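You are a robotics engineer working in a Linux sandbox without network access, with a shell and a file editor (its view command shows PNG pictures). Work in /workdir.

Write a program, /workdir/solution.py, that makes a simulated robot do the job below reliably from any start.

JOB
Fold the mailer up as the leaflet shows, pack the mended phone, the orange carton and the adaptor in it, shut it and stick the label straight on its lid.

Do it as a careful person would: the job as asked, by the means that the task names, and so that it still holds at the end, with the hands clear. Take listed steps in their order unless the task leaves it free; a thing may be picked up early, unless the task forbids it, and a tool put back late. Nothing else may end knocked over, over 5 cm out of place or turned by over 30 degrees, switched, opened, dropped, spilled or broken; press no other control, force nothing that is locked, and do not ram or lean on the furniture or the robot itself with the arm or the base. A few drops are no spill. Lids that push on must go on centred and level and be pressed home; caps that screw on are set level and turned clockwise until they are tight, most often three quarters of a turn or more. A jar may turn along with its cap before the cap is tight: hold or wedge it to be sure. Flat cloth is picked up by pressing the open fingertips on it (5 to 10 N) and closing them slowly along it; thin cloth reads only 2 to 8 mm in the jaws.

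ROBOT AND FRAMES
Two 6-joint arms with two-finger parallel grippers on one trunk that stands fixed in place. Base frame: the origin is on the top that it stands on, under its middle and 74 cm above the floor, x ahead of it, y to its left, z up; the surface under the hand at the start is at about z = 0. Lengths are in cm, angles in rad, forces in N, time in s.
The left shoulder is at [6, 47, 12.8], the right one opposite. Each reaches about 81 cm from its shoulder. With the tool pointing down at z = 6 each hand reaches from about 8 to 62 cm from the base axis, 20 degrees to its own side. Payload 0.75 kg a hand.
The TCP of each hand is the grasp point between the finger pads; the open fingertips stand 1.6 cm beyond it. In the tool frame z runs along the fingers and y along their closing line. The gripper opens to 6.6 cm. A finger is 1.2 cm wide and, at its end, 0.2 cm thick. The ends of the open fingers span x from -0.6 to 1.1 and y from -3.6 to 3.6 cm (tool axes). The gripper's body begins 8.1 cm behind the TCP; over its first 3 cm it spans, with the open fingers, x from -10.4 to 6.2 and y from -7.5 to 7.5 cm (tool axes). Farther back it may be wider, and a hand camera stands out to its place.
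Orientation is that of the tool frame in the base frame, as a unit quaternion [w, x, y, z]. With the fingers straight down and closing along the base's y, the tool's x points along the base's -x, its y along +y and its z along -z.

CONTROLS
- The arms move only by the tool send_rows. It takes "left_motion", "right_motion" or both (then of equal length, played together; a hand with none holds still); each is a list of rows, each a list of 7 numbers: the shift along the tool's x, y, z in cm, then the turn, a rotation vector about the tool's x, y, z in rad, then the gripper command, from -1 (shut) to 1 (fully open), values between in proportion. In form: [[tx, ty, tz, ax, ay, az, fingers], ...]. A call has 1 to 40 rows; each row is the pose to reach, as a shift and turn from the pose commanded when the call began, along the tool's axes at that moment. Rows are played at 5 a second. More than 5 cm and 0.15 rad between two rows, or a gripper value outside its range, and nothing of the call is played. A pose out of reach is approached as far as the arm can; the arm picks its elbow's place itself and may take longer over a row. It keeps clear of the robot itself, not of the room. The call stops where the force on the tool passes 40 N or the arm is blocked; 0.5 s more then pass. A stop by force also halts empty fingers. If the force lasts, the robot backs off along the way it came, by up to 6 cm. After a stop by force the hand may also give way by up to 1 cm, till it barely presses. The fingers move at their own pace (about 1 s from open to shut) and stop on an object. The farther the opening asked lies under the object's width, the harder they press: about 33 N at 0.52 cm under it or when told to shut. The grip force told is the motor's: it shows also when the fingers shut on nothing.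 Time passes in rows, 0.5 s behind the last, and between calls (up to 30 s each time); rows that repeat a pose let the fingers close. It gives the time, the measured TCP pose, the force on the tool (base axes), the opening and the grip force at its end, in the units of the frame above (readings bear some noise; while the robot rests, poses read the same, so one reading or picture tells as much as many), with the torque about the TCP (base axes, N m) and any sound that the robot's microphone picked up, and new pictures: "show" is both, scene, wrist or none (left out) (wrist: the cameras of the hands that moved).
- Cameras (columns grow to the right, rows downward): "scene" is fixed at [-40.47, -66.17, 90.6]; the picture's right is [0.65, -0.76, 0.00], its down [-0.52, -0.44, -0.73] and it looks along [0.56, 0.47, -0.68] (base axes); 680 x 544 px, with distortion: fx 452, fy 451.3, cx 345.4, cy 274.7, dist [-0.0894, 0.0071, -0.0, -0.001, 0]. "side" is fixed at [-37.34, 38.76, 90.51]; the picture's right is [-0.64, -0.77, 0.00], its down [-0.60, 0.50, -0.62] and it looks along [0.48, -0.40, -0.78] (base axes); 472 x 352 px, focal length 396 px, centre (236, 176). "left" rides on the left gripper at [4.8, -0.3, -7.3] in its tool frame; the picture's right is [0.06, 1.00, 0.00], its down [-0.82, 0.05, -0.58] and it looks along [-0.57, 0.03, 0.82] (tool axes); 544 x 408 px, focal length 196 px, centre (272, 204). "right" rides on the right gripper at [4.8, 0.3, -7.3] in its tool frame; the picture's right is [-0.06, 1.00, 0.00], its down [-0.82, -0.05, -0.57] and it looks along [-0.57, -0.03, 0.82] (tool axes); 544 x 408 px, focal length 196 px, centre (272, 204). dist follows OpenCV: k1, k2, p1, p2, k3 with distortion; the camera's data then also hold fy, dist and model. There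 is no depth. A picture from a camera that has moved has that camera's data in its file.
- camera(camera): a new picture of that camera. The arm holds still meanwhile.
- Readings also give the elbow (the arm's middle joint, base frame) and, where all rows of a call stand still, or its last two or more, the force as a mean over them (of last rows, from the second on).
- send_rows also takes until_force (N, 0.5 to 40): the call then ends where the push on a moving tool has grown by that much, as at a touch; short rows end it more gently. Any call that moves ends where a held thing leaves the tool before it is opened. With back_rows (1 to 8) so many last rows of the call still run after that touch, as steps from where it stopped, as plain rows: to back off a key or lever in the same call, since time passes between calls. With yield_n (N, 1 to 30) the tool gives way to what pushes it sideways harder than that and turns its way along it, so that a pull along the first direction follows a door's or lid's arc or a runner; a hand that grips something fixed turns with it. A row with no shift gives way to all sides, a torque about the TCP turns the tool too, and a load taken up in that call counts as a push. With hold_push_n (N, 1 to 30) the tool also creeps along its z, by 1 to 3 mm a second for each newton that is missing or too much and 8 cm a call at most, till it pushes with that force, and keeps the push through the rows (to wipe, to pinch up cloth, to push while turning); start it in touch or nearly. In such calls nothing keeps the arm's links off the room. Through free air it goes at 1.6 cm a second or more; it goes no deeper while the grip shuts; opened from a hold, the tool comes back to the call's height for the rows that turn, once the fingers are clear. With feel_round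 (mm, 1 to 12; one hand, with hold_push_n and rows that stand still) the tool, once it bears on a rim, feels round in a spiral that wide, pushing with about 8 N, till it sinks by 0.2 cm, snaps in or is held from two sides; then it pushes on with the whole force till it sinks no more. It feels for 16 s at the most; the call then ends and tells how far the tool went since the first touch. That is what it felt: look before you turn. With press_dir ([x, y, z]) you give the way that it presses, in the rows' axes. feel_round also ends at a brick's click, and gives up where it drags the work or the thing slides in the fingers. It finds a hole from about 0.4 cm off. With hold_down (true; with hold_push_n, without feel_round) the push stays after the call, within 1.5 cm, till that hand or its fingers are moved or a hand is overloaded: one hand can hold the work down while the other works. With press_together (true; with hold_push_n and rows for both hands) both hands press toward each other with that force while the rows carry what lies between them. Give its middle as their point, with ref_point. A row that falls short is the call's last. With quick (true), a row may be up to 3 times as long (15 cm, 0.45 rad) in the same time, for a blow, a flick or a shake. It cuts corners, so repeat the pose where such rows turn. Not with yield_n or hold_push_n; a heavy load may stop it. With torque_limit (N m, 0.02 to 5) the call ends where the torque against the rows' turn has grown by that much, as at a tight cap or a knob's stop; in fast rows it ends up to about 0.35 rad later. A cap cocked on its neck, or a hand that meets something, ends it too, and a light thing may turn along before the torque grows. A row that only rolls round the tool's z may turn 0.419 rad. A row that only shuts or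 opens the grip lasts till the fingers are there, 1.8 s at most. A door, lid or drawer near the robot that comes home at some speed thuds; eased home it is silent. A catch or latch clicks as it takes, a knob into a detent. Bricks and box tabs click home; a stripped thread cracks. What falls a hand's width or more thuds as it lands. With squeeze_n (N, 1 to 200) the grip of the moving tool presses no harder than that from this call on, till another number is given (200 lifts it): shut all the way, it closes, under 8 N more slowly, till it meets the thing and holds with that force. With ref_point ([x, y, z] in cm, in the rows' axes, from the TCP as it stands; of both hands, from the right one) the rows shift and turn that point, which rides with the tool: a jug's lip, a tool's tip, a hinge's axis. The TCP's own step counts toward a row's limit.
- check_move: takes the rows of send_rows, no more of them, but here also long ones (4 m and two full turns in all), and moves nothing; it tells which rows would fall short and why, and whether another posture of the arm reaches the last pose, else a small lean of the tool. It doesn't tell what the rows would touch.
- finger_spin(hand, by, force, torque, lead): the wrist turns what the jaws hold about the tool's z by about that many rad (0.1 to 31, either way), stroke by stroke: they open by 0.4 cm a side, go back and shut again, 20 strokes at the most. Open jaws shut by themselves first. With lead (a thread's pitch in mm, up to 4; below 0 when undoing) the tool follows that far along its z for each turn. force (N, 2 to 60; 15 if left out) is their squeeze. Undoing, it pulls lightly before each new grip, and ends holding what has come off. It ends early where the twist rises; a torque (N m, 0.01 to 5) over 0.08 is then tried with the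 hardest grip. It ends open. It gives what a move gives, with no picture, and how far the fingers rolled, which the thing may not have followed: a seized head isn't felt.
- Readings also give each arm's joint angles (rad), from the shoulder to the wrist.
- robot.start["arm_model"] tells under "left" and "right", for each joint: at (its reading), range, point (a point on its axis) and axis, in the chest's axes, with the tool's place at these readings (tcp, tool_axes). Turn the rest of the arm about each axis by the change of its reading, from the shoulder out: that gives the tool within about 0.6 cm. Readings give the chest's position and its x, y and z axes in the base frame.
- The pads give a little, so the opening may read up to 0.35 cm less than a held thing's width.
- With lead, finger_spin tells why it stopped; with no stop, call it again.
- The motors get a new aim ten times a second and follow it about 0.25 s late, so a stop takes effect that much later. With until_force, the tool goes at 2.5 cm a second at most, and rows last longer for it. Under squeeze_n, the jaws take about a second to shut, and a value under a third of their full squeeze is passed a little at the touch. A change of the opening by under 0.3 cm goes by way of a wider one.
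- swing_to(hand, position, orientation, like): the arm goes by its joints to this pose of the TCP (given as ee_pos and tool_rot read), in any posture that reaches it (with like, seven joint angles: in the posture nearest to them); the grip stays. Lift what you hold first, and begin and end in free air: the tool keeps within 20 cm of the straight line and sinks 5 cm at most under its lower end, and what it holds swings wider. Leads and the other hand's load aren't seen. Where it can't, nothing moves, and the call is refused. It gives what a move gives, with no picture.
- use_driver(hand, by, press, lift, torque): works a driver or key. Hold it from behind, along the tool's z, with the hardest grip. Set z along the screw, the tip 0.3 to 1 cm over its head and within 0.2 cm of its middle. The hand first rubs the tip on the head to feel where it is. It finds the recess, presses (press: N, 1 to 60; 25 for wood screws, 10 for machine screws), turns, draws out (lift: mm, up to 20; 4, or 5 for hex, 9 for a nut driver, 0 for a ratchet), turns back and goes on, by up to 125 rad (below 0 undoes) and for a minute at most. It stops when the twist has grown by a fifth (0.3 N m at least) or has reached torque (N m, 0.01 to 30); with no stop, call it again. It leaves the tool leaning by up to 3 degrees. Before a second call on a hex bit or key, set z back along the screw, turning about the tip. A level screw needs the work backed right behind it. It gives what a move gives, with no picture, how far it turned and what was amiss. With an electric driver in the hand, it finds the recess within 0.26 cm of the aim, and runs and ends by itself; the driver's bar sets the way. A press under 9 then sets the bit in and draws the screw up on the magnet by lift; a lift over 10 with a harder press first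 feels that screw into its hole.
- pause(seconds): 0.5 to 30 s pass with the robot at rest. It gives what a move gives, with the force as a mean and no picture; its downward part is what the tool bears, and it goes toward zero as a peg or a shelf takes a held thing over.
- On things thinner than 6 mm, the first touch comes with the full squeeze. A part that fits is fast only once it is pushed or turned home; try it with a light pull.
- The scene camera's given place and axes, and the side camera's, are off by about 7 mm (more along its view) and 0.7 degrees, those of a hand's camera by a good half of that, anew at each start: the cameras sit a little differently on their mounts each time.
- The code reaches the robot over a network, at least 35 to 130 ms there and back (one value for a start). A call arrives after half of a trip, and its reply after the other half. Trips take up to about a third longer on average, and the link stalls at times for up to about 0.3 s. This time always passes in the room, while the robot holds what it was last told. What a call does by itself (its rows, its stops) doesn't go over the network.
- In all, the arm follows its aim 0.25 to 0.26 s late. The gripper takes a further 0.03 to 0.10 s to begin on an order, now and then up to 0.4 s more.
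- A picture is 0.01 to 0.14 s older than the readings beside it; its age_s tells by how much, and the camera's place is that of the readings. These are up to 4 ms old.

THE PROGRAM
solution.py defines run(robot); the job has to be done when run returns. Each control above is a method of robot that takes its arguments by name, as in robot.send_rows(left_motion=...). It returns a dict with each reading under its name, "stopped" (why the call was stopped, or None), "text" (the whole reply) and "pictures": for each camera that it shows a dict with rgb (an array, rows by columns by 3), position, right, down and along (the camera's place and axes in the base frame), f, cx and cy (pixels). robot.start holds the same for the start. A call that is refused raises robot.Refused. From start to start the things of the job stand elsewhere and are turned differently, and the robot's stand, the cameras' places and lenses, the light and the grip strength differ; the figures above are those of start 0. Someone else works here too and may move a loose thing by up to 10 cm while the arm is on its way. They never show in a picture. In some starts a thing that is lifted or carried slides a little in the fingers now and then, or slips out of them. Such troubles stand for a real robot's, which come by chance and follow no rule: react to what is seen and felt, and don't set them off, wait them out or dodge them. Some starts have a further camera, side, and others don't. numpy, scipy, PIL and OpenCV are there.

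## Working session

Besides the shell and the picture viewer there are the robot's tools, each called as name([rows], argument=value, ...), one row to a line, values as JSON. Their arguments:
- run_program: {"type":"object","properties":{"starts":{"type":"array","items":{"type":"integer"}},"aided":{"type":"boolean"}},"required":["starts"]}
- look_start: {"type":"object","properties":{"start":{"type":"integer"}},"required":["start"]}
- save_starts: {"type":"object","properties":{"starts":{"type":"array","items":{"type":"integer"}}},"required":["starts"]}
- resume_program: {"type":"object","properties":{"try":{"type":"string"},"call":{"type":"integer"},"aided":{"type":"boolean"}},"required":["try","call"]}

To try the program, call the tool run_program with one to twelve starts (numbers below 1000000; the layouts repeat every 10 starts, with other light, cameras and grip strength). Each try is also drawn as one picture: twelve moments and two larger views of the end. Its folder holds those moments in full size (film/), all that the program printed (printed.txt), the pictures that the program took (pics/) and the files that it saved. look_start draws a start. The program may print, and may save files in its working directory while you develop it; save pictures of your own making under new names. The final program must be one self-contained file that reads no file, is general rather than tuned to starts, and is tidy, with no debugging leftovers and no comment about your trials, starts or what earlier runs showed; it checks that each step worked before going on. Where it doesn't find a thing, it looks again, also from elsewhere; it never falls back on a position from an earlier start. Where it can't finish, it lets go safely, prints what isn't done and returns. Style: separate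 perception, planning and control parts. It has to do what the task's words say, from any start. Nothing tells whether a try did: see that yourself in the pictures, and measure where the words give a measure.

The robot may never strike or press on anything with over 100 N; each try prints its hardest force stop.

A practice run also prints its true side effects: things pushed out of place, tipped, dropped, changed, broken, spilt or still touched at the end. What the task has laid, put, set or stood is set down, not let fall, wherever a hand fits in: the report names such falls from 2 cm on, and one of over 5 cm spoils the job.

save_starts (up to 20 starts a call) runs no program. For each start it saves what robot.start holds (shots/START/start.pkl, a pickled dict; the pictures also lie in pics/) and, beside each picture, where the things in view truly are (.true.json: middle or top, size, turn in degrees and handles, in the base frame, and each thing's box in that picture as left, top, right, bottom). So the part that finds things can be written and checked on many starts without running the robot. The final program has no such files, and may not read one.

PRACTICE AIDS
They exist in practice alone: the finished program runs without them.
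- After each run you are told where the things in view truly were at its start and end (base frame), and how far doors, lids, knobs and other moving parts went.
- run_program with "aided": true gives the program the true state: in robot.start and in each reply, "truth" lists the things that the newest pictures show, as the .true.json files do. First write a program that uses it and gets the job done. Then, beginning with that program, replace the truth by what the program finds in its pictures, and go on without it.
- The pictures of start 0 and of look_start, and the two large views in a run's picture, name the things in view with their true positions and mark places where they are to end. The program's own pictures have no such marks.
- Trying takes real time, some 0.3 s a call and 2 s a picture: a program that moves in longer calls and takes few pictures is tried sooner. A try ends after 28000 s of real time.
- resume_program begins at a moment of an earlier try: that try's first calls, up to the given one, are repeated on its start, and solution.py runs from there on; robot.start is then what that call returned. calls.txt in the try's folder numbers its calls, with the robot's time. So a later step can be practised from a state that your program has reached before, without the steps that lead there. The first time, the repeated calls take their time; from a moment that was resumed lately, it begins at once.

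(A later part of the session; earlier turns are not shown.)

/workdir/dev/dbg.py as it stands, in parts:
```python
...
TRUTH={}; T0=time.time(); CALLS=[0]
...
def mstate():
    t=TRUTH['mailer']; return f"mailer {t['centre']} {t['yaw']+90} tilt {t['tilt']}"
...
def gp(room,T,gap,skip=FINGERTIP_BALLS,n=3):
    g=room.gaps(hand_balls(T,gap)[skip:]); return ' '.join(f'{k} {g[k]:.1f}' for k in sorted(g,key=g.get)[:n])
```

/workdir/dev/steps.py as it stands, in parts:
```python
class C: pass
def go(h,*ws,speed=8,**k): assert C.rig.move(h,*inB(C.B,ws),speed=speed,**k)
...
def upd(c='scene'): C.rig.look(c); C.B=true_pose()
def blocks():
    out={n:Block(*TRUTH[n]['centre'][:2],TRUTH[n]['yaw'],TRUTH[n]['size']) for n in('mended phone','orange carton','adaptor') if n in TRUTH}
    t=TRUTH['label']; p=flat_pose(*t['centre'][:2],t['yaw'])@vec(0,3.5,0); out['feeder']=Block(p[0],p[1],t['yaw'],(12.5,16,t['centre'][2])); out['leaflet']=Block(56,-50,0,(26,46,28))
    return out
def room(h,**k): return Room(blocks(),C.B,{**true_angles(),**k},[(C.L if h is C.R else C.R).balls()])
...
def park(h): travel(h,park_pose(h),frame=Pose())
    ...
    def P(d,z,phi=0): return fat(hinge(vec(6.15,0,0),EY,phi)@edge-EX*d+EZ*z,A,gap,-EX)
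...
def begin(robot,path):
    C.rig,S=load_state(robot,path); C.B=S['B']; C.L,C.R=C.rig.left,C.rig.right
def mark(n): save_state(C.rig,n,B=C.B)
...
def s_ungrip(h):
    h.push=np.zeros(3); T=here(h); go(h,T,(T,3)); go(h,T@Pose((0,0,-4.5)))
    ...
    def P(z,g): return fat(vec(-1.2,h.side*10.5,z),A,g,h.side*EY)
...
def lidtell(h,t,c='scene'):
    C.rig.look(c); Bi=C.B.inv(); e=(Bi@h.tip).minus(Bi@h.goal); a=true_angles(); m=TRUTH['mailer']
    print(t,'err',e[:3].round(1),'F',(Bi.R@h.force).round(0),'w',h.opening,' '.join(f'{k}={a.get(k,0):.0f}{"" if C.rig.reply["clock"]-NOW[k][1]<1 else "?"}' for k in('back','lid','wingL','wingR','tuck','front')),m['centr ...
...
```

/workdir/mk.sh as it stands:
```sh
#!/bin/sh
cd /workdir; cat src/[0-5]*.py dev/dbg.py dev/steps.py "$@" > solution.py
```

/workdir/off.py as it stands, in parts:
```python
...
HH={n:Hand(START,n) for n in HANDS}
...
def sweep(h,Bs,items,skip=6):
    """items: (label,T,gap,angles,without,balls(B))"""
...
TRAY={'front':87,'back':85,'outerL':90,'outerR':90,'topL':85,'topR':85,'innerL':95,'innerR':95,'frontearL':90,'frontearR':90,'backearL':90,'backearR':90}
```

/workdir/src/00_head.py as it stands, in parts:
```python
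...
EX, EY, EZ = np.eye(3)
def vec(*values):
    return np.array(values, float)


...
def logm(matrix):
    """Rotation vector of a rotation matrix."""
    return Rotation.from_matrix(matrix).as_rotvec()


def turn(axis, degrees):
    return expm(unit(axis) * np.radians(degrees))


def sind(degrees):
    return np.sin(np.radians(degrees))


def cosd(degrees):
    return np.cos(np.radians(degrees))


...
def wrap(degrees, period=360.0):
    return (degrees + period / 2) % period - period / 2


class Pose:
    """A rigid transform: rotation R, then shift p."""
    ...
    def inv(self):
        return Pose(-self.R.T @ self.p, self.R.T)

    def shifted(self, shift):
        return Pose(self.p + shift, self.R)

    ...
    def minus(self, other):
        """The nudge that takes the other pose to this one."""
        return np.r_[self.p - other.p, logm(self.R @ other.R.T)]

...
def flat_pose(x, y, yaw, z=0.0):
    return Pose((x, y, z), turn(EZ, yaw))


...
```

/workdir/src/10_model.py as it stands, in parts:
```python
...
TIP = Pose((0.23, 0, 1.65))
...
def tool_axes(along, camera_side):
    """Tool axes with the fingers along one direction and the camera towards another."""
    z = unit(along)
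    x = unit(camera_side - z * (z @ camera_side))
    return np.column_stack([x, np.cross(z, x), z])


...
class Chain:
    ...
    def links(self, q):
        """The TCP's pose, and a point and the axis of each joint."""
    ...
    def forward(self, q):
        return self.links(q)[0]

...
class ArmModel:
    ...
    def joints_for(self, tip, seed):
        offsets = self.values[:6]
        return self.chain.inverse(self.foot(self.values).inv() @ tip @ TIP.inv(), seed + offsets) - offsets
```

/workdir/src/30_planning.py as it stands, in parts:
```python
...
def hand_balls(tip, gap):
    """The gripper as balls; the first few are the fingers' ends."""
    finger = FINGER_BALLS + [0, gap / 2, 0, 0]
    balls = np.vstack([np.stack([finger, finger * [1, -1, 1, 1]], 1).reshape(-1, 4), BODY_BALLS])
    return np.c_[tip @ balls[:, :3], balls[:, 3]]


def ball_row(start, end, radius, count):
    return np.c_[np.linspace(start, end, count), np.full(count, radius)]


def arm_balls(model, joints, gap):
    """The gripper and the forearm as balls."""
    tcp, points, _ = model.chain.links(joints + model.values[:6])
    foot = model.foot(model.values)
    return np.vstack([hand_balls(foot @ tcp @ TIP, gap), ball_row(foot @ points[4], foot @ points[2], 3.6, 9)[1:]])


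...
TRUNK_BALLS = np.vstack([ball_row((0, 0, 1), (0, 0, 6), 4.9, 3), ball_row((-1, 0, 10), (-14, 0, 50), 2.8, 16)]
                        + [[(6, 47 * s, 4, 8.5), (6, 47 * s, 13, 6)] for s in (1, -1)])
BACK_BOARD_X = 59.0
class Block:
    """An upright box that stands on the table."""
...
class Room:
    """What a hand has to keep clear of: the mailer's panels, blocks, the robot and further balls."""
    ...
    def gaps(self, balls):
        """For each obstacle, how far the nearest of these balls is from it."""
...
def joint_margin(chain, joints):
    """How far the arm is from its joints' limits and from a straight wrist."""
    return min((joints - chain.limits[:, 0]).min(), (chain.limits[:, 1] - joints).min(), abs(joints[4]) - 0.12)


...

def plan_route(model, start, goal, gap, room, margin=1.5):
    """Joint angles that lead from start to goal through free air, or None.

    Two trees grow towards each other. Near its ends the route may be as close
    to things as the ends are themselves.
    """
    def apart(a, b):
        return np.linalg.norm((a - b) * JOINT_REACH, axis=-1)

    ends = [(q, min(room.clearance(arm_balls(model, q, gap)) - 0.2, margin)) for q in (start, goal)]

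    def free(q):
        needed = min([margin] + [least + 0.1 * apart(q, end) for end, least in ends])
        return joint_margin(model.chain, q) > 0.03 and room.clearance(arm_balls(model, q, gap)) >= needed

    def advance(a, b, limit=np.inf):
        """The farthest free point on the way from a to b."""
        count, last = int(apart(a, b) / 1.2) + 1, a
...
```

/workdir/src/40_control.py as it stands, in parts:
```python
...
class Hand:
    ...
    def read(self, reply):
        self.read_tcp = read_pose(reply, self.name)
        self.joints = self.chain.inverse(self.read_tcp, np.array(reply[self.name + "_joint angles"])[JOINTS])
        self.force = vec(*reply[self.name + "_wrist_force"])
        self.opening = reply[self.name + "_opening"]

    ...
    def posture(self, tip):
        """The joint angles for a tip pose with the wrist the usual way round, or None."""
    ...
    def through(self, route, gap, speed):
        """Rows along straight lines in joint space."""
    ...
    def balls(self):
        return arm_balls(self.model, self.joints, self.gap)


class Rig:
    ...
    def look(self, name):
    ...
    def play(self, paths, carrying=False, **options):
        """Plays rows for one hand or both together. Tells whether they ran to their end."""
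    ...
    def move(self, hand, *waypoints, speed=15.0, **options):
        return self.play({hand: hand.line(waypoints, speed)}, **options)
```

View /workdir/pics/a.png

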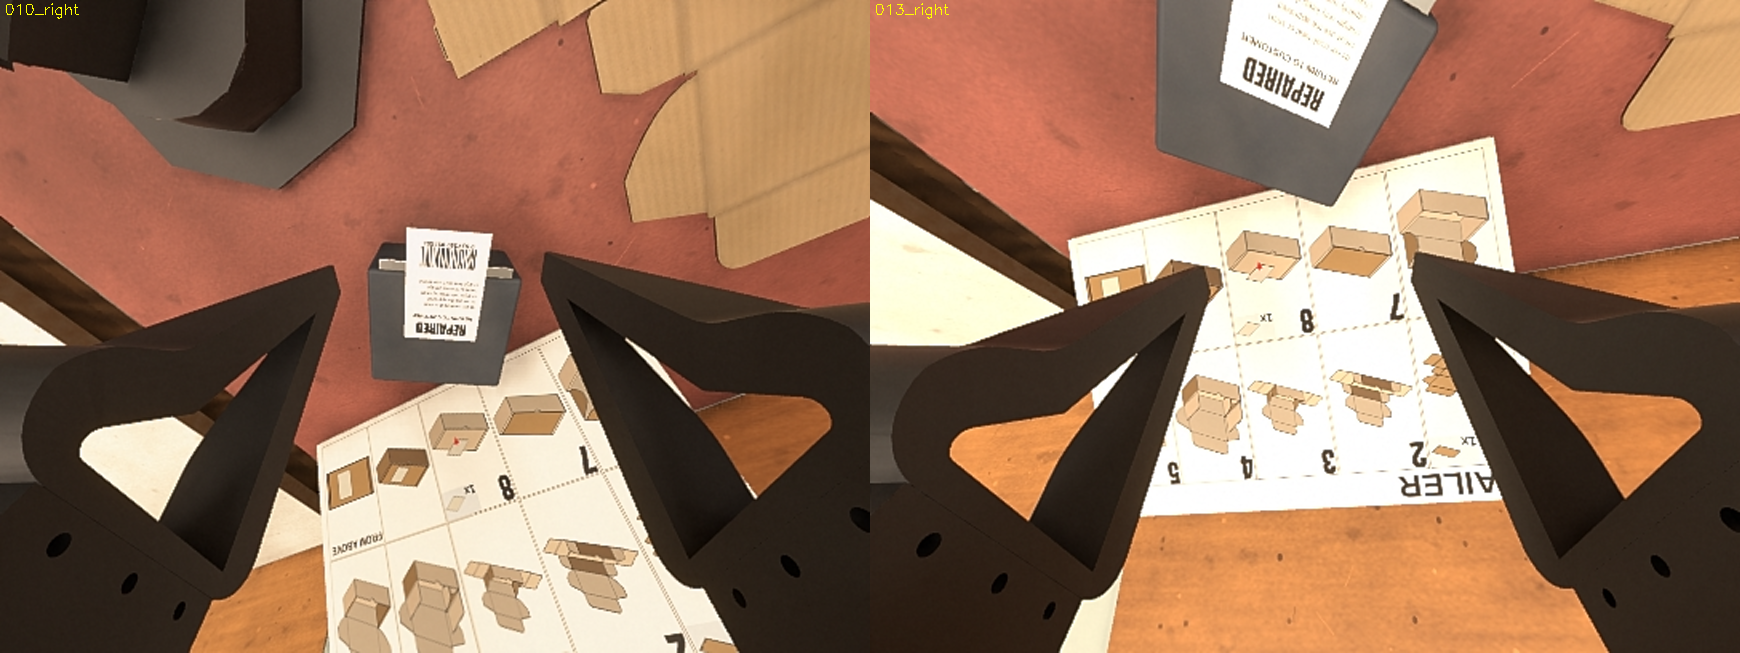

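```bash
cd /workdir && cat > /tmp/w3.py <<'EOF'
exec(open('/workdir/off.py').read())
import json
h=HH['left']
for s in range(10):
    T={}
    for f in glob.glob(f'/workdir/shots/{s}/pics/*.true.json')+glob.glob(f'/workdir/shots/{s+10}/pics/*.true.json'):
        d=json.load(open(f)); d=d if isinstance(d,list) else d.get('things',d)
        for t in d: T[t['name']]=t
    for n in('mended phone','orange carton','adaptor'):
        if n not in T: print(s,n,'-'); continue
        t=T[n]; P=flat_pose(*t['centre'][:2],t['yaw']); out=[]
        bl={m:Block(*T[m]['centre'][:2],T[m]['yaw'],T[m]['size']) for m in('mended phone','orange carton','adaptor') if m!=n and m in T}
        for sg in(1,-1):
          for tilt in(-12,0,12):
            A=turn(EX,tilt)@tool_axes(-EZ,sg*EY); G=P@Pose((0,0,.6),A); q=h.posture(G); q2=h.posture(G.shifted(9*EZ))
            if q is None or q2 is None: out.append('   --    '); continue
            g=Room(bl).gaps(arm_balls(h.model,q,6.4)); g.pop('table')
            out.append(f'{min(joint_margin(h.chain,q),joint_margin(h.chain,q2)):.2f}/{min(g.values()):4.1f}')
        print(s,n[:8].ljust(8),t['centre'],t['yaw'],*out)
print(T['mailer inside'])
EOF
python3 /tmp/w3.py
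```

```text
0 mended p [5.2, 25.9, 0.8] -93.0 0.56/ 6.1 0.55/ 6.7 0.56/ 6.8 0.56/ 6.5 0.55/ 6.8 0.56/ 6.7
0 orange c [20.1, 32.6, 0.8] -87.0 0.51/ 4.2 0.52/ 4.0 0.43/ 3.7 0.63/ 4.2 0.53/ 4.0 0.43/ 3.7
0 adaptor  [17.3, 22.6, 1.1] -102.0 0.61/ 3.5 0.69/ 3.3 0.57/ 3.2 0.85/ 3.5 0.69/ 3.3 0.58/ 3.2
1 mended p [5.1, 24.5, 0.8] -90.0 0.60/ 7.8 0.60/ 8.0 0.61/ 8.1 0.60/ 7.9 0.60/ 8.0 0.61/ 8.1
1 orange c [21.1, 25.7, 0.8] -109.0 0.37/ 2.6 0.54/ 3.3 0.50/ 3.8 0.86/ 2.7 0.69/ 3.4 0.51/ 3.9
1 adaptor  [26.9, 18.1, 1.1] -100.0 0.53/ 3.6 0.69/ 3.1 0.60/ 2.6 0.82/ 3.5 0.78/ 3.1 0.61/ 2.5
2 mended p [6.2, 21.9, 0.8] -108.0 0.74/ 4.2 0.68/ 4.2 0.64/ 4.2 0.74/ 4.2 0.68/ 4.2 0.65/ 4.2
2 orange c [6.2, 33.3, 0.8] -110.0 0.38/ 0.4 0.32/-0.3 0.29/-0.8 0.38/ 0.3 0.33/-0.3 0.29/-0.8
2 adaptor  [27.7, 23.9, 1.1] -108.0 0.30/13.7 0.42/12.8 0.51/10.2 0.83/13.6 0.73/12.7 0.51/10.7
3 mended p [4.4, 19.4, 0.8] -62.0 0.60/ 7.8 0.70/ 9.5 0.84/ 7.7 0.60/ 8.2 0.69/ 9.2 0.69/ 7.3
3 orange c [26.3, 31.7, 0.8] -95.0 0.32/ 3.4 0.48/ 3.1 0.49/ 2.9 0.84/ 3.4 0.68/ 3.1 0.49/ 2.8
3 adaptor  [20.0, 24.0, 1.1] -110.0 0.41/ 2.2 0.59/ 2.2 0.52/ 2.3 0.88/ 2.2 0.69/ 2.2 0.52/ 2.3
4 mended p [5.6, 23.2, 0.8] -80.0 0.62/ 6.1 0.64/ 7.0 0.68/ 7.6 0.62/ 6.2 0.64/ 7.0 0.68/ 7.6
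4 orange c [15.2, 32.7, 0.8] -48.0 0.41/ 2.7 0.42/ 2.9 0.46/ 3.2 0.41/ 2.7 0.42/ 2.9 0.45/ 3.2
4 adaptor  [33.2, 15.6, 1.1] -78.0 0.78/17.7 0.85/17.4 0.76/14.8 0.77/12.4 0.85/15.1 0.76/16.4
5 mended p [6.3, 23.5, 0.8] -69.0 0.59/ 7.9 0.63/ 8.8 0.69/ 9.8 0.58/ 8.0 0.63/ 9.0 0.69/ 9.8
5 orange c [23.7, 32.3, 0.8] -108.0 0.18/ 3.5 0.29/ 4.3 0.44/ 4.6 0.76/ 3.6 0.62/ 4.3 0.47/ 4.9
5 adaptor  [29.1, 22.3, 1.1] -113.0 0.24/ 5.0 0.33/ 4.5 0.45/ 3.8 0.80/ 4.9 0.76/ 4.5 0.52/ 3.8
6 mended p [2.7, 24.6, 0.8] -94.0 0.60/ 7.2 0.60/ 8.0 0.62/ 8.2 0.60/ 7.9 0.60/ 8.0 0.62/ 8.3
6 orange c [20.5, 35.6, 0.8] -48.0 0.50/ 4.6 0.47/ 4.3 0.45/ 3.9 0.50/ 4.6 0.47/ 4.3 0.45/ 3.9
6 adaptor  [17.8, 23.4, 1.1] -104.0 0.56/ 4.3 0.68/ 4.3 0.56/ 4.3 0.84/ 4.3 0.69/ 4.3 0.56/ 4.3
7 mended p [5.5, 20.3, 0.8] -87.0 0.71/ 6.4 0.69/ 8.4 0.74/ 8.7 0.71/ 7.4 0.69/ 8.4 0.74/ 8.5
7 orange c [19.4, 35.7, 0.8] -118.0 0.05/ 4.2 0.13/ 1.0 0.22/-1.6 0.58/ 5.6 0.45/ 4.3 0.31/ 2.1
7 adaptor  [18.6, 23.0, 1.1] -79.0 0.79/ 4.9 0.69/ 5.4 0.66/ 5.8 0.79/ 4.9 0.69/ 5.4 0.66/ 5.8
8 mended p [4.7, 22.7, 0.8] -65.0 0.60/ 8.4 0.66/ 9.8 0.74/10.7 0.59/ 8.7 0.66/10.0 0.71/10.3
8 orange c [19.8, 30.6, 0.8] -80.0 0.64/ 4.3 0.56/ 4.4 0.49/ 4.6 0.65/ 4.3 0.57/ 4.4 0.50/ 4.6
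8 adaptor  [25.9, 20.4, 1.1] -87.0 0.69/ 4.8 0.75/ 4.6 0.63/ 4.3 0.88/ 4.7 0.75/ 4.6 0.63/ 4.3
9 mended p [6.5, 25.7, 0.8] -79.0 0.54/ 6.4 0.56/ 6.8 0.59/ 7.2 0.54/ 6.4 0.56/ 6.8 0.59/ 7.3
9 orange c [30.3, 26.9, 0.8] -83.0 0.54/ 7.2 0.73/ 6.6 0.57/ 5.6 0.87/ 7.2 0.73/ 6.5 0.58/ 5.5
9 adaptor  [19.7, 19.6, 1.1] -99.0 0.65/ 5.0 0.72/ 5.9 0.60/ 5.8 0.89/ 5.1 0.72/ 5.9 0.60/ 5.8
{'name': 'mailer inside', 'top': [25.0, -4.2, 0.3], 'size': [16.2, 9.6], 'yaw': -118.0}
```

```bash
cd /workdir && python3 - <<'EOF'
s=open('src/30_planning.py').read()
s=s.replace('''def arm_balls(model, joints, gap):
    """The gripper and the forearm as balls."""
    tcp, points, _ = model.chain.links(joints + model.values[:6])
    foot = model.foot(model.values)
    return np.vstack([hand_balls(foot @ tcp @ TIP, gap), ball_row(foot @ points[4], foot @ points[2], 3.6, 9)[1:]])
''','''NO_LOAD = np.zeros((0, 4))


def arm_balls(model, joints, gap, load=NO_LOAD):
    """The gripper, the forearm and a load (given in the tip's frame) as balls."""
    tcp, points, _ = model.chain.links(joints + model.values[:6])
    foot = model.foot(model.values)
    tip = foot @ tcp @ TIP
    return np.vstack([hand_balls(tip, gap), ball_row(foot @ points[4], foot @ points[2], 3.6, 9)[1:],
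                      np.c_[tip @ load[:, :3], load[:, 3]]])
''')
s=s.replace('def plan_route(model, start, goal, gap, room, margin=1.5):','def plan_route(model, start, goal, gap, room, load=NO_LOAD, margin=1.5):').replace('arm_balls(model, q, gap)','arm_balls(model, q, gap, load)')
open('src/30_planning.py','w').write(s)
EOF
cat >> dev/steps.py <<'EOF'
def travel(h,T,gap=None,frame=None,load=NO_LOAD,skip=None):
    gap=h.gap if gap is None else gap; T=(frame or C.B)@T; q=h.posture(T); assert q is not None,'no posture'
    rm=room(h); rm.blocks.pop(skip,None)
    r=plan_route(h.model,h.wanted,q,max(gap,h.gap,h.opening),rm,load); assert r is not None,'no route '+gp(room(h),T,gap,0)+' / '+gp(room(h),h.goal,gap,0)
    assert C.rig.play({h:h.through(r,gap,22)})
# item bottom-centre path in the box: (u, z, lean back)
PUT={'mended phone':(-1.5,[(-1,9,20),(.5,5.5,17),(3.2,2,15),(3.35,.95,15)]),'orange carton':(4.3,[(-1.3,9,20),(-1.1,5.5,10),(-1.4,2.8,0),(-1.6,.9,-2)]),'adaptor':(-3.8,[(-1.3,9,20),(-1.1,5.5,10),(-1.4,2.8,0),(-1.7,.7,-1)])}
def put_pose(name,u,z,lean,sg=1,up=.5):
    return Pose((u,PUT[name][0],z),turn(EY,-lean))@Pose((0,0,up),tool_axes(-EZ,sg*EY))
EOF
cat > /tmp/w4.py <<'EOF'
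exec(open('/workdir/off.py').read())
h=HH['left']; Bs=[flat_pose(22.7,4.4,0),flat_pose(22.7,-4,0),flat_pose(26,0,0)]
ang={**TRAY,'back':84,'wingL':92,'wingR':92,'lid':-2,'tuck':59}
for n,w in(('mended phone',4.8),('orange carton',4.6),('adaptor',3.8)):
  for sg in(1,-1):
    print(n,sg); W=np.array(PUT[n][1],float); W=np.array([np.interp(np.arange(0,3.1,.5),range(4),c) for c in W.T]).T
    sweep(h,Bs,[('',put_pose(n,*p,sg),w,ang,['base'],None) for p in W],skip=0)
EOF
python3 /tmp/w4.py
```

```text
mended phone 1
 [-1.17 -1.5   9.47] 0.85 0.54 0.68 | tuck 1.1 front 2.7 wingR 5.1
 [-0.41 -1.5   7.72] 0.83 0.53 0.66 | tuck 1.4 front 2.3 lid 4.6
 [ 0.35 -1.5   5.98] 0.80 0.50 0.63 | front 2.0 tuck 2.1 wingR 3.3
 [ 1.71 -1.5   4.23] 0.76 0.48 0.59 | wingR 1.2 lid 1.8 back 2.0
 [ 3.07 -1.5   2.48] 0.73 0.44 0.55 | wingR -0.5 lid 0.0 back 0.5
 [ 3.15 -1.5   1.96] 0.72 0.44 0.55 | wingR -0.7 lid -0.1 back 0.3
 [ 3.22 -1.5   1.43] 0.71 0.43 0.54 | wingR -0.7 lid -0.3 back 0.2
mended phone -1
 [-1.17 -1.5   9.47] -- -- 0.06 | tuck 1.1 front 2.7 wingR 5.0
 [-0.41 -1.5   7.72] -- -- 0.08 | tuck 1.4 front 2.3 lid 4.6
 [ 0.35 -1.5   5.98] -- 0.06 0.10 | front 2.0 tuck 2.1 wingR 3.4
 [ 1.71 -1.5   4.23] 0.06 0.08 0.13 | wingL 1.8 lid 1.8 back 2.0
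 [ 3.07 -1.5   2.48] 0.09 0.11 0.16 | lid 0.0 wingL 0.3 back 0.5
 [ 3.15 -1.5   1.96] 0.09 0.11 0.16 | lid -0.1 wingL 0.2 back 0.3
 [ 3.22 -1.5   1.43] 0.08 0.10 0.16 | lid -0.3 wingL 0.0 back 0.2
orange carton 1
 [-1.47  4.3   9.47] 1.02 0.77 0.87 | tuck 1.3 wingL 2.5 front 2.5
 [-1.33  4.3   7.73] 0.98 0.75 0.85 | tuck 1.6 front 1.8 wingL 2.1
 [-1.19  4.3   5.99] 0.96 0.72 0.81 | front 1.3 wingL 1.5 tuck 2.5
 [-1.29  4.3   4.65] 0.94 0.69 0.78 | front 1.0 wingL 1.5 lid 2.5
 [-1.4  4.3  3.3] 0.90 0.66 0.74 | front 0.8 tuck 1.2 lid 1.3
 [-1.49  4.3   2.35] 0.88 0.64 0.72 | front 0.6 tuck 1.1 lid 1.1
 [-1.58  4.3   1.4 ] 0.86 0.63 0.71 | front 0.3 tuck 0.7 lid 0.8
orange carton -1
 [-1.47  4.3   9.47] -- -- 0.04 | tuck 1.3 front 2.5 wingL 2.6
 [-1.33  4.3   7.73] 0.04 -- 0.11 | tuck 1.6 front 1.8 wingL 2.2
 [-1.19  4.3   5.99] 0.13 0.10 0.18 | front 1.3 wingL 2.0 tuck 2.5
 [-1.29  4.3   4.65] 0.21 0.17 0.26 | front 1.0 wingL 1.9 lid 2.5
 [-1.4  4.3  3.3] 0.30 0.23 0.33 | front 0.8 wingL 1.0 tuck 1.2
 [-1.49  4.3   2.35] 0.31 0.24 0.34 | front 0.6 wingL 0.8 tuck 1.1
 [-1.58  4.3   1.4 ] 0.33 0.26 0.35 | front 0.3 wingL 0.4 tuck 0.7
adaptor 1
 [-1.47 -3.8   9.47] 0.78 0.43 0.59 | tuck 1.3 front 2.9 wingR 3.3
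 [-1.33 -3.8   7.73] 0.76 0.41 0.57 | tuck 1.6 front 2.2 wingR 2.8
 [-1.19 -3.8   5.99] 0.73 0.38 0.54 | front 1.8 tuck 2.5 wingR 2.5
 [-1.29 -3.8   4.65] 0.70 0.36 0.50 | front 1.4 wingR 2.4 lid 2.5
 [-1.4 -3.8  3.3] 0.67 0.32 0.47 | wingR 1.0 front 1.2 tuck 1.2
 [-1.55 -3.8   2.25] 0.65 0.32 0.46 | front 0.9 wingR 1.0 lid 1.2
 [-1.69 -3.8   1.2 ] 0.64 0.31 0.45 | front 0.4 wingR 0.8 table 1.1
adaptor -1
 [-1.47 -3.8   9.47] -- 0.04 0.07 | tuck 1.3 front 2.9 wingR 3.2
 [-1.33 -3.8   7.73] -- 0.08 0.12 | tuck 1.6 front 2.2 wingR 2.7
 [-1.19 -3.8   5.99] 0.10 0.11 0.17 | front 1.8 wingR 2.0 tuck 2.5
 [-1.29 -3.8   4.65] 0.17 0.15 0.22 | front 1.4 wingR 2.0 lid 2.5
 [-1.4 -3.8  3.3] 0.23 0.19 0.27 | front 1.2 tuck 1.2 lid 1.3
 [-1.55 -3.8   2.25] 0.24 0.19 0.27 | front 0.9 lid 1.2 tuck 1.4
 [-1.69 -3.8   1.2 ] 0.24 0.19 0.27 | front 0.4 table 1.1 tuck 1.1
```

```bash
cd /workdir && cat >> dev/steps.py <<'EOF'
PUT={'mended phone':(1.5,[(-1.3,9,22),(.3,5.5,19),(3.1,2.2,18),(3.4,1.15,18)]),'orange carton':(4,[(-1.5,9,22),(-1.1,5.5,10),(-1.4,2.8,0),(-1.6,.8,-1)]),'adaptor':(-3.8,[(-1.5,9,22),(-1.1,5.5,10),(-1.4,2.8,0),(-1.7,.5,-1)])}
def items(): 
    Bi=C.B.inv(); print('   ',*[f"{n[:7]} {(Bi@vec(*TRUTH[n]['centre'])).round(1)} {wrap(TRUTH[n]['yaw']-C.B.yaw,180):.0f} t{TRUTH[n]['tilt']}" for n in PUT],mstate())
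def s_pack(h,name):
    t=TRUTH[name]; P=flat_pose(*t['centre'][:2],t['yaw']); w,l,th=t['size']; gap=min(w+1.6,6.5); best=None
    rm=room(h); rm.blocks.pop(name)
    for sg in(1,-1):
        G=P@Pose((0,0,.5),tool_axes(-EZ,sg*EY)); q=h.posture(G)
        if q is None: continue
        g=rm.gaps(arm_balls(h.model,q,gap)); g.pop('table'); sc_=min(g.values(),default=0); sc_=min(sc_,2)+joint_margin(h.chain,q)
        if best is None or sc_>best[0]: best=sc_,G
    G=best[1]; travel(h,G.shifted(5*EZ),gap,Pose()); C.rig.look(h.name); C.rig.move(h,G,speed=6); C.rig.move(h,(G,0),G,G); print(name,'w',h.opening,h.tip.minus(G))
    C.rig.move(h,G.shifted(4*EZ),carrying=True)
    load=np.array([(x,y,.5-th/2,th/2+.3) for x in np.linspace(-l/2+.8,l/2-.8,5) for y in(-w/2+.8,w/2-.8)])
    W=[put_pose(name,*p) for p in PUT[name][1]]
    travel(h,W[0],0,load=load,skip=name); upd(h.name)
    go(h,*W[1:-1],speed=6); go(h,W[-1],speed=3); lidtell(h,'down',h.name); items()
    T=W[-1].shifted(-.3*EX*(name=='mended phone')); go(h,(T,w+.6),T,T); upd(h.name); items()
    go(h,W[2].shifted(-.4*EX*(name=='mended phone')+.8*EZ),(W[1],3),W[0],speed=8); upd(h.name); items()
EOF
cat > dev/e37.py <<'EOF'
def run(robot):
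    begin(robot,'066_start2/state_b.pkl'); L,R=C.L,C.R
    s_ungrip(R); park(R); upd()
    for n,k in zip(PUT,'abc'): s_pack(L,n); mark(k)
EOF
./mk.sh dev/e37.py
```

```text
(no output)
```

resume_program(try="066_start2", call=343, aided=true)

```text
start 2: the program crashed; ended at 552 s after 19 calls; force stops 0; side effects: none; picture: runs/067_start2/film.png
truly, at the start (base frame, cm): mailer middle [19.9, -4.8, 0.2], turned -102.0 degrees; mended phone middle [6.2, 21.9, 0.8], turned -108.0 degrees; mailer inside top [20.3, -4.9, 0.3], turned -102.0 degrees; orange carton middle [6.2, 33.3, 0.8], turned -110.0 degrees; adaptor middle [27.7, 23.9, 1.1], turned -108.0 degrees; label middle [24.0, -46.6, 7.5], turned -78.0 degrees; mailer lid middle [38.7, -8.9, 0.2], turned to -0.0 degrees (shut 90.0, open 0.0); mailer back wall middle [29.4, -6.9, 0.2], turned to -0.0 degrees (shut 90.0, open 0.0); mailer right lid wing middle [36.2, -20.5, 0.2], turned to 0.0 degrees (shut 90.0, open 0.0); mailer right back ear middle [26.6, -19.3, 0.2], turned to 0.0 degrees (shut 90.0, open 0.0); mailer tuck flap middle [47.7, -10.9, 0.2], turned to -0.0 degrees (shut 90.0, open 0.0); mailer left lid wing middle [41.3, 2.6, 0.2], turned to 0.0 degrees (shut 90.0, open 0.0); mailer left inner wall middle [24.6, 16.3, 0.2], turned to 0.0 degrees (shut 90.0, open 0.0); mailer right outer wall middle [17.0, -18.4, 0.2], turned to 0.0 degrees (shut 90.0, open 0.0); mailer left back ear middle [32.0, 5.6, 0.2], turned to 0.0 degrees (shut 90.0, open 0.0); mailer left wall top middle [23.7, 12.5, 0.2], turned to 0.0 degrees (shut 90.0, open 0.0)
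truly, at the end (base frame, cm): mailer middle [23.2, 4.0, 0.2], turned -89.0 degrees; mended phone middle [26.6, 5.9, 1.1], turned -179.0 degrees; mailer inside top [23.6, 4.0, 0.3], turned -89.0 degrees; orange carton middle [6.2, 33.3, 0.8], turned -110.0 degrees; adaptor middle [27.7, 23.9, 1.1], turned -108.0 degrees; label middle [24.0, -46.6, 7.5], turned -78.0 degrees; mailer left wall top middle [23.1, 14.1, 7.3], turned to 81.2 degrees (shut 90.0, open 0.0); mailer left inner wall middle [23.1, 13.7, 3.9], turned to 98.2 degrees (shut 90.0, open 0.0); mailer left back ear middle [26.9, 14.1, 3.8], turned to 89.5 degrees (shut 90.0, open 0.0); mailer left lid wing middle [28.4, 13.2, 13.6], turned to 92.3 degrees (shut 90.0, open 0.0); mailer front wall middle [16.9, 3.9, 3.7], turned to 86.6 degrees (shut 90.0, open 0.0); mailer right lid wing middle [28.6, -5.1, 13.6], turned to 89.5 degrees (shut 90.0, open 0.0); label feeder middle [27.7, -45.8, 3.8], turned -78.0 degrees; mailer right wall top middle [23.4, -6.0, 7.3], turned to 85.7 degrees (shut 90.0, open 0.0); mailer right outer wall middle [23.4, -6.3, 3.7], turned to 89.6 degrees (shut 90.0, open 0.0); mailer right back ear middle [27.1, -5.9, 3.8], turned to 89.7 degrees (shut 90.0, open 0.0)
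truly, parts that move: mailer lid turns from 90 (shut) to 0 (open) degrees: -0 at the start, -17.4 to 2.3 on the way, -3.4 at the end; mailer back wall turns from 90 (shut) to 0 (open) degrees: -0 at the start, -0 to 83.9 on the way, 83.9 at the end; mailer right lid wing turns from 90 (shut) to 0 (open) degrees: 0 at the start, 0 to 92.4 on the way, 89.5 at the end; mailer right back ear turns from 90 (shut) to 0 (open) degrees: 0 at the start, 0 to 89.7 on the way, 89.7 at the end; mailer tuck flap turns from 90 (shut) to 0 (open) degrees: -0 at the start, -0.1 to 115.7 on the way, 59 at the end; mailer left lid wing turns from 90 (shut) to 0 (open) degrees: 0 at the start, 0 to 172 on the way, 92.3 at the end; mailer left inner wall turns from 90 (shut) to 0 (open) degrees: 0 at the start, 0 to 98.2 on the way, 98.2 at the end; mailer right outer wall turns from 90 (shut) to 0 (open) degrees: 0 at the start, 0 to 89.6 on the way, 89.6 at the end
mended phone w 4.71 [-0.12 -0.12  0.03 -0.    0.01  0.  ]
down err [-0.1 -0.  -0.1] F [ 0. -1.  4.] w 4.71 back=84 lid=-2 wingL=92? wingR=92? tuck=59? front=87 [23.2, 4.0, 0.3] 1.0 1
    mended  [3.3 1.7 2. ] 0 t18 orange  [-16.5  29.6   0.8] 69 t0 adaptor [ 4.8 19.8  1.1] 71 t0 mailer [23.2, 4.0, 0.3] 1.0 tilt 1
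    mended  [3.4 1.8 1.1] 0 t0 orange  [-16.5  29.6   0.8] 69 t0 adaptor [ 4.8 19.8  1.1] 71 t0 mailer [23.2, 4.0, 0.2] 1.0 tilt 0
    mended  [3.4 1.8 1.1] 0 t0 orange  [-16.5  29.6   0.8] 69 t0 adaptor [ 4.8 19.8  1.1] 71 t0 mailer [23.2, 4.0, 0.2] 1.0 tilt 0
STATE a call 361 clock 547.1 real 166
   >> call 362 left hand out of reach, approached as far as the arm can: row 21 (row 21: the arm would meet the robot's body; short by 0.7 cm and 0.035 rad) | stopped in row 21 (left hand): the arm was blocked (arm near the robot's body); the commanded pose is now the measured one
Traceback (most recent call last):
  File "solution.py", line 1263, in run
    for n,k in zip(PUT,'abc'): s_pack(L,n); mark(k)
                               ~~~~~~^^^^^
  File "solution.py", line 1252, in s_pack
    G=best[1]; travel(h,G.shifted(5*EZ),gap,Pose()); C.rig.look(h.name); C.rig.move(h,G,speed=6); C.rig.move(h,(G,0),G,G); print(name,'w',h.opening,h.tip.minus(G))
               ~~~~~~^^^^^^^^^^^^^^^^^^^^^^^^^^^^^^
  File "solution.py", line 1236, in travel
    assert C.rig.play({h:h.through(r,gap,22)})
           ~~~~~~~~~~^^^^^^^^^^^^^^^^^^^^^^^^^
AssertionError
```

```bash
cd /workdir && cat > dev/e38.py <<'EOF'
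def run(robot):
    begin(robot,'067_start2/state_a.pkl'); L,R=C.L,C.R; h=L
    t=TRUTH['orange carton']; P=flat_pose(*t['centre'][:2],t['yaw'])
    for sg in (1,-1):
      T=P@Pose((-8,0,14),tool_axes(-EZ,sg*EY)); travel(h,T,6.2,Pose())
      for lean in (0,10,20,-10):
        out=[]
        for tilt in(-25,-12,0,12,25):
            rows=[]
            for z in (5,.5):
                G=P@Pose((0,0,z),turn(EY,lean)@turn(EX,tilt)@tool_axes(-EZ,sg*EY)); q=h.posture(G)
                if q is None: break
                step=h.aim.inv()@h.chain.forward(q); rows.append([*step.p.tolist(),*logm(step.R).tolist(),.9])
            if q is None: out.append('--'); continue
            r=robot.check_move(left_motion=rows); g=Room({}).gaps(arm_balls(h.model,q,6.2))['robot']
            txt=r['text']; out.append(f"{g:.1f}:"+(','.join(re.findall(r'short by ([\d.]+)',txt)) or 'ok'))
        print(sg,lean,out)
    print(txt,[k for k in r])
EOF
./mk.sh dev/e38.py
```

```text
(no output)
```

resume_program(try="067_start2", call=361, aided=true)

```text
start 2: the program ran to its end; ended at 562 s after 42 calls; force stops 0; side effects: none; picture: runs/068_start2/film.png
truly, at the start (base frame, cm): mailer middle [19.9, -4.8, 0.2], turned -102.0 degrees; mended phone middle [6.2, 21.9, 0.8], turned -108.0 degrees; mailer inside top [20.3, -4.9, 0.3], turned -102.0 degrees; orange carton middle [6.2, 33.3, 0.8], turned -110.0 degrees; adaptor middle [27.7, 23.9, 1.1], turned -108.0 degrees; label middle [24.0, -46.6, 7.5], turned -78.0 degrees; mailer lid middle [38.7, -8.9, 0.2], turned to -0.0 degrees (shut 90.0, open 0.0); mailer back wall middle [29.4, -6.9, 0.2], turned to -0.0 degrees (shut 90.0, open 0.0); mailer right lid wing middle [36.2, -20.5, 0.2],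 turned to 0.0 degrees (shut 90.0, open 0.0); mailer right back ear middle [26.6, -19.3, 0.2], turned to 0.0 degrees (shut 90.0, open 0.0); mailer tuck flap middle [47.7, -10.9, 0.2], turned to -0.0 degrees (shut 90.0, open 0.0); mailer left lid wing middle [41.3, 2.6, 0.2], turned to 0.0 degrees (shut 90.0, open 0.0); mailer left inner wall middle [24.6, 16.3, 0.2], turned to 0.0 degrees (shut 90.0, open 0.0); mailer right outer wall middle [17.0, -18.4, 0.2], turned to 0.0 degrees (shut 90.0, open 0.0); mailer left back ear middle [32.0, 5.6, 0.2], turned to 0.0 degrees (shut 90.0, open 0.0); mailer left wall top middle [23.7, 12.5, 0.2], turned to 0.0 degrees (shut 90.0, open 0.0)
truly, at the end (base frame, cm): mailer middle [23.2, 4.0, 0.2], turned -89.0 degrees; mended phone middle [26.6, 5.9, 1.1], turned -179.0 degrees; mailer inside top [23.6, 4.0, 0.3], turned -89.0 degrees; orange carton middle [6.2, 33.3, 0.8], turned -110.0 degrees; adaptor middle [27.7, 23.9, 1.1], turned -108.0 degrees; label middle [24.0, -46.6, 7.5], turned -78.0 degrees; mailer right lid wing middle [28.6, -5.1, 13.6], turned to 89.5 degrees (shut 90.0, open 0.0); label feeder middle [27.7, -45.8, 3.8], turned -78.0 degrees; mailer left wall top middle [23.1, 14.1, 7.3], turned to 81.2 degrees (shut 90.0, open 0.0); mailer left inner wall middle [23.1, 13.7, 3.9], turned to 98.2 degrees (shut 90.0, open 0.0); mailer right wall top middle [23.4, -6.0, 7.3], turned to 85.7 degrees (shut 90.0, open 0.0); mailer left lid wing middle [28.4, 13.2, 13.6], turned to 92.3 degrees (shut 90.0, open 0.0); mailer left back ear middle [26.9, 14.1, 3.8], turned to 89.5 degrees (shut 90.0, open 0.0); mailer right outer wall middle [23.4, -6.3, 3.7], turned to 89.6 degrees (shut 90.0, open 0.0); mailer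 right back ear middle [27.1, -5.9, 3.8], turned to 89.7 degrees (shut 90.0, open 0.0); mailer tuck flap middle [29.7, 4.1, 21.1], turned to 59.0 degrees (shut 90.0, open 0.0)
truly, parts that move: mailer lid turns from 90 (shut) to 0 (open) degrees: -0 at the start, -3.4 to -0 on the way, -3.4 at the end; mailer back wall turns from 90 (shut) to 0 (open) degrees: -0 at the start, -0 to 83.9 on the way, 83.9 at the end; mailer right lid wing turns from 90 (shut) to 0 (open) degrees: 0 at the start, 0 to 92 on the way, 89.5 at the end; mailer right back ear turns from 90 (shut) to 0 (open) degrees: 0 at the start, 0 to 89.7 on the way, 89.7 at the end; mailer tuck flap turns from 90 (shut) to 0 (open) degrees: -0 at the start, -0 to 59.2 on the way, 59 at the end; mailer left lid wing turns from 90 (shut) to 0 (open) degrees: 0 at the start, 0 to 92.3 on the way, 92.3 at the end; mailer left inner wall turns from 90 (shut) to 0 (open) degrees: 0 at the start, 0 to 98.2 on the way, 98.2 at the end; mailer right outer wall turns from 90 (shut) to 0 (open) degrees: 0 at the start, 0 to 89.6 on the way, 89.6 at the end
1 0 ['1.1:9.0', '0.4:8.6', '-0.2:9.0', '-0.7:9.4', '-1.2:9.8']
1 10 ['1.8:5.8', '1.4:5.6', '1.0:5.6', '0.5:9.4', '-0.1:9.8']
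1 20 ['2.3:5.5', '2.1:5.3', '1.8:5.3', '1.5:9.4', '1.0:9.8']
1 -10 ['0.2:9.2', '-0.7:9.0', '-1.4:9.1', '-2.2:9.5', '-3.0:9.8']
-1 0 ['1.0:9.5', '0.4:9.4', '-0.3:9.4', '-0.8:9.6', '-1.2:9.9']
-1 10 ['1.8:9.3', '1.4:9.1', '0.9:9.3', '0.4:9.7', '-0.1:9.9']
-1 20 ['2.3:5.6', '2.1:5.4', '1.8:9.1', '1.5:9.6', '1.0:9.9']
-1 -10 ['0.1:9.7', '-0.8:9.5', '-1.4:9.4', '-2.4:9.6', '-3.0:9.9']
left hand would fall short: row 1, 2 (row 1: the arm would meet the robot's body; short by 9.9 cm and 0.349 rad; no clear posture reaches the last pose from here) ['stopped', 'text', 'left hand would fall short', 'truth', 'pictures']
```

```bash
cd /workdir && cat > dev/e38.py <<'EOF'
def run(robot):
    begin(robot,'067_start2/state_a.pkl'); L,R=C.L,C.R; h=L
    travel(h,Pose((12,22,12),tool_axes(-EZ,vec(-1,1,0))),6.2,Pose())
    for az in (-90,-45):
     d=vec(cosd(az),sind(az),0); side=np.cross(EZ,d)
     for cam,cn in((side,'tan+'),(-side,'tan-'),(-d,'in')):
      for lean in (0,15,30):
        out=[]
        for z in (.5,5,10):
            rows=[]; rs=np.arange(27,7.9,-.5); q=h.wanted; qs=[]
            A=turn(side,lean)@tool_axes(-EZ,cam)
            for r in rs:
                G=Pose(vec(6,47,z)+d*r,A); q=h.model.joints_for(G,q); qs.append(q)
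                step=h.aim.inv()@h.chain.forward(q); rows.append([*step.p.tolist(),*logm(step.R).tolist(),.9])
            txt=robot.check_move(left_motion=rows)['text']; m=re.search(r'\(row (\d+): ([^;]*)',txt)
            if not m: out.append('ok'); continue
            k=int(m.group(1))-1; out.append(f"r{rs[k]} g{Room({}).gaps(arm_balls(h.model,qs[k],6.2))['robot']:.1f} q2,3,5={qs[k][[1,2,4]]} {m.group(2)[-12:]}")
        print(az,cn,lean,*out,sep=' | ')
EOF
./mk.sh dev/e38.py
```

```text
(no output)
```

resume_program(try="067_start2", call=361, aided=true)

```text
start 2: the program ran to its end; ended at 556 s after 55 calls; force stops 0; side effects: none; picture: runs/069_start2/film.png
truly, at the start (base frame, cm): mailer middle [19.9, -4.8, 0.2], turned -102.0 degrees; mended phone middle [6.2, 21.9, 0.8], turned -108.0 degrees; mailer inside top [20.3, -4.9, 0.3], turned -102.0 degrees; orange carton middle [6.2, 33.3, 0.8], turned -110.0 degrees; adaptor middle [27.7, 23.9, 1.1], turned -108.0 degrees; label middle [24.0, -46.6, 7.5], turned -78.0 degrees; mailer lid middle [38.7, -8.9, 0.2], turned to -0.0 degrees (shut 90.0, open 0.0); mailer back wall middle [29.4, -6.9, 0.2], turned to -0.0 degrees (shut 90.0, open 0.0); mailer right lid wing middle [36.2, -20.5, 0.2], turned to 0.0 degrees (shut 90.0, open 0.0); mailer right back ear middle [26.6, -19.3, 0.2], turned to 0.0 degrees (shut 90.0, open 0.0); mailer tuck flap middle [47.7, -10.9, 0.2], turned to -0.0 degrees (shut 90.0, open 0.0); mailer left lid wing middle [41.3, 2.6, 0.2], turned to 0.0 degrees (shut 90.0, open 0.0); mailer left inner wall middle [24.6, 16.3, 0.2], turned to 0.0 degrees (shut 90.0, open 0.0); mailer right outer wall middle [17.0, -18.4, 0.2], turned to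 0.0 degrees (shut 90.0, open 0.0); mailer left back ear middle [32.0, 5.6, 0.2], turned to 0.0 degrees (shut 90.0, open 0.0); mailer left wall top middle [23.7, 12.5, 0.2], turned to 0.0 degrees (shut 90.0, open 0.0)
truly, at the end (base frame, cm): mailer middle [23.2, 4.0, 0.2], turned -89.0 degrees; mended phone middle [26.6, 5.9, 1.1], turned -179.0 degrees; mailer inside top [23.6, 4.0, 0.3], turned -89.0 degrees; orange carton middle [6.2, 33.3, 0.8], turned -110.0 degrees; adaptor middle [27.7, 23.9, 1.1], turned -108.0 degrees; label middle [24.0, -46.6, 7.5], turned -78.0 degrees; mailer left wall top middle [23.1, 14.1, 7.3], turned to 81.2 degrees (shut 90.0, open 0.0); mailer left inner wall middle [23.1, 13.7, 3.9], turned to 98.2 degrees (shut 90.0, open 0.0); mailer left lid wing middle [28.4, 13.2, 13.6], turned to 92.3 degrees (shut 90.0, open 0.0); mailer left back ear middle [26.9, 14.1, 3.8], turned to 89.5 degrees (shut 90.0, open 0.0); mailer front wall middle [16.9, 3.9, 3.7], turned to 86.6 degrees (shut 90.0, open 0.0); mailer lid middle [31.1, 4.1, 13.1], turned to -3.4 degrees (shut 90.0, open 0.0); mailer tuck flap middle [29.7, 4.1, 21.1], turned to 59.0 degrees (shut 90.0, open 0.0); mailer back wall middle [29.8, 4.1, 3.7], turned to 83.9 degrees (shut 90.0, open 0.0); mailer right lid wing middle [28.6, -5.1, 13.6], turned to 89.5 degrees (shut 90.0, open 0.0); label feeder middle [27.7, -45.8, 3.8], turned -78.0 degrees
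truly, parts that move: mailer lid turns from 90 (shut) to 0 (open) degrees: -0 at the start, -3.4 to -0 on the way, -3.4 at the end; mailer back wall turns from 90 (shut) to 0 (open) degrees: -0 at the start, -0 to 83.9 on the way, 83.9 at the end; mailer right lid wing turns from 90 (shut) to 0 (open) degrees: 0 at the start, 0 to 89.5 on the way, 89.5 at the end; mailer right back ear turns from 90 (shut) to 0 (open) degrees: 0 at the start, 0 to 0 on the way, 0 at the end; mailer tuck flap turns from 90 (shut) to 0 (open) degrees: -0 at the start, -0 to 59 on the way, 59 at the end; mailer left lid wing turns from 90 (shut) to 0 (open) degrees: 0 at the start, 0 to 92.3 on the way, 92.3 at the end; mailer left inner wall turns from 90 (shut) to 0 (open) degrees: 0 at the start, 0 to 98.2 on the way, 98.2 at the end; mailer right outer wall turns from 90 (shut) to 0 (open) degrees: 0 at the start, 0 to 89.6 on the way, 89.6 at the end
dy
-90 | tan+ | 30 | r13.5 g2.0 q2,3,5=[-0.02  2.5   1.16] robot's body | r13.5 g2.3 q2,3,5=[-0.16  2.44  1.35] robot's body | r8.5 g-0.5 q2,3,5=[-0.46  2.5   1.59] robot's body
-90 | tan- | 0 | r16.5 g2.6 q2,3,5=[-0.38  2.72  0.77] robot's body | r15.5 g2.3 q2,3,5=[-0.57  2.66  1.02] robot's body | r9.5 g-1.3 q2,3,5=[-0.94  2.64  1.4 ] robot's body
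-90 | tan- | 15 | r14.5 g2.4 q2,3,5=[-0.22  2.62  0.98] robot's body | r14.0 g2.2 q2,3,5=[-0.38  2.56  1.2 ] robot's body | r9.0 g-0.6 q2,3,5=[-0.69  2.57  1.49] robot's body
-90 | tan- | 30 | r13.0 g1.5 q2,3,5=[-0.04  2.52  1.15] robot's body | r13.5 g2.3 q2,3,5=[-0.16  2.44  1.35] robot's body | r8.5 g-0.5 q2,3,5=[-0.46  2.5   1.59] robot's body
-90 | in | 0 | r12.5 g-0.1 q2,3,5=[-0.55  2.83  0.83] robot's body | r11.0 g-1.2 q2,3,5=[-0.78  2.76  1.13] robot's body | ok
-90 | in | 15 | r10.5 g1.0 q2,3,5=[-0.36  2.74  0.99] robot's body | r10.5 g1.2 q2,3,5=[-0.51  2.65  1.23] robot's body | ok
-90 | in | 30 | r9.5 g1.7 q2,3,5=[-0.13  2.63  1.13] robot's body | r10.5 g2.3 q2,3,5=[-0.25  2.54  1.34] robot's body | ok
-45 | tan+ | 0 | r17.0 g3.1 q2,3,5=[-0.36  2.7   0.77] robot's body | r16.0 g2.7 q2,3,5=[-0.54  2.64  1.01] robot's body | r9.5 g-1.3 q2,3,5=[-0.93  2.64  1.4 ] robot's body
-45 | tan+ | 15 | r15.5 g3.4 q2,3,5=[-0.19  2.58  0.98] robot's body | r14.5 g2.7 q2,3,5=[-0.36  2.54  1.19] robot's body | r9.0 g-0.6 q2,3,5=[-0.69  2.57  1.49] robot's body
-45 | tan+ | 30 | r14.0 g2.5 q2,3,5=[-0.01  2.48  1.16] robot's body | r14.0 g2.8 q2,3,5=[-0.14  2.43  1.35] robot's body | r8.5 g-0.5 q2,3,5=[-0.45  2.5   1.59] robot's body
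-45 | tan- | 0 | r17.0 g3.1 q2,3,5=[-0.36  2.7   0.77] robot's body | r16.0 g2.7 q2,3,5=[-0.54  2.64  1.01] robot's body | r9.5 g-1.3 q2,3,5=[-0.93  2.64  1.4 ] robot's body
-45 | tan- | 15 | r15.5 g3.4 q2,3,5=[-0.19  2.58  0.98] robot's body | r14.5 g2.7 q2,3,5=[-0.36  2.54  1.19] robot's body | r9.0 g-0.6 q2,3,5=[-0.69  2.57  1.49] robot's body
-45 | tan- | 30 | r14.0 g2.5 q2,3,5=[-0.01  2.48  1.16] robot's body | r14.0 g2.8 q2,3,5=[-0.14  2.43  1.35] robot's body | r8.5 g-0.5 q2,3,5=[-0.45  2.5   1.59] robot's body
-45 | in | 0 | r13.5 g0.7 q2,3,5=[-0.49  2.8   0.81] robot's body | r12.0 g-0.2 q2,3,5=[-0.72  2.73  1.1 ] robot's body | ok
-45 | in | 15 | r12.0 g2.2 q2,3,5=[-0.3   2.69  0.98] robot's body | r12.0 g2.7 q2,3,5=[-0.44  2.61  1.21] robot's body | ok
-45 | in | 30 | r10.5 g2.6 q2,3,5=[-0.09  2.6   1.13] robot's body | r12.0 g3.7 q2,3,5=[-0.2   2.49  1.34] robot's body | ok
```

```bash
cd /workdir && sed -i 's/\[(6, 47 \* s, 4, 8.5), (6, 47 \* s, 13, 6)\]/[(6, 47 * s, 4, 11), (6, 47 * s, 12, 9)]/' src/30_planning.py && cat > /tmp/w5.py <<'EOF'
exec(open('/workdir/off.py').read())
h=HH['left']; P=flat_pose(6.2,33.3,-110)
for sg in(1,-1):
  for lean in(0,10,18):
    out=[]
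    for tilt in(-55,-45,-35,0,35,45,55):
        G=P@Pose((0,0,.8),turn(EY,lean)@turn(EX,tilt)@tool_axes(-EZ,sg*EY)); q=h.posture(G)
        if q is None: out.append('--'); continue
        g=Room({}).gaps(arm_balls(h.model,q,6.2)[8:]); out.append(f"{g['robot']:.1f}/{g['table']:.1f}/{joint_margin(h.chain,q):.2f}")
    print(sg,lean,*out)
EOF
python3 /tmp/w5.py
```

```text
1 0 -0.3/0.9/0.13 -0.6/1.8/0.20 -0.9/2.3/0.30 -2.9/3.4/0.33 -3.9/2.4/0.30 -4.0/1.9/0.33 --
1 10 0.1/0.6/0.33 -0.2/1.1/0.41 -0.4/1.6/0.52 -1.5/2.7/0.43 -2.8/1.7/0.39 -3.1/1.2/0.40 -3.3/-0.6/0.42
1 18 0.5/0.0/0.48 0.3/0.5/0.56 0.1/1.0/0.64 -0.8/2.1/0.50 -2.0/1.0/0.45 -2.4/0.6/0.46 -2.8/-0.7/0.47
-1 0 -0.3/-0.5/0.66 -0.7/1.9/0.59 -1.0/2.4/0.52 -3.1/3.4/0.33 -3.8/2.3/0.30 -4.0/1.8/0.31 -4.0/0.9/0.14
-1 10 0.1/-0.6/0.70 -0.2/1.2/0.64 -0.4/1.7/0.59 -1.5/2.7/0.43 -2.9/1.6/0.39 -3.1/1.1/0.40 -3.3/0.6/0.36
-1 18 0.5/-0.7/0.73 0.3/0.6/0.69 0.1/1.0/0.64 -0.8/2.1/0.51 -2.0/1.0/0.45 -2.4/0.5/0.46 -2.8/0.0/0.48
```

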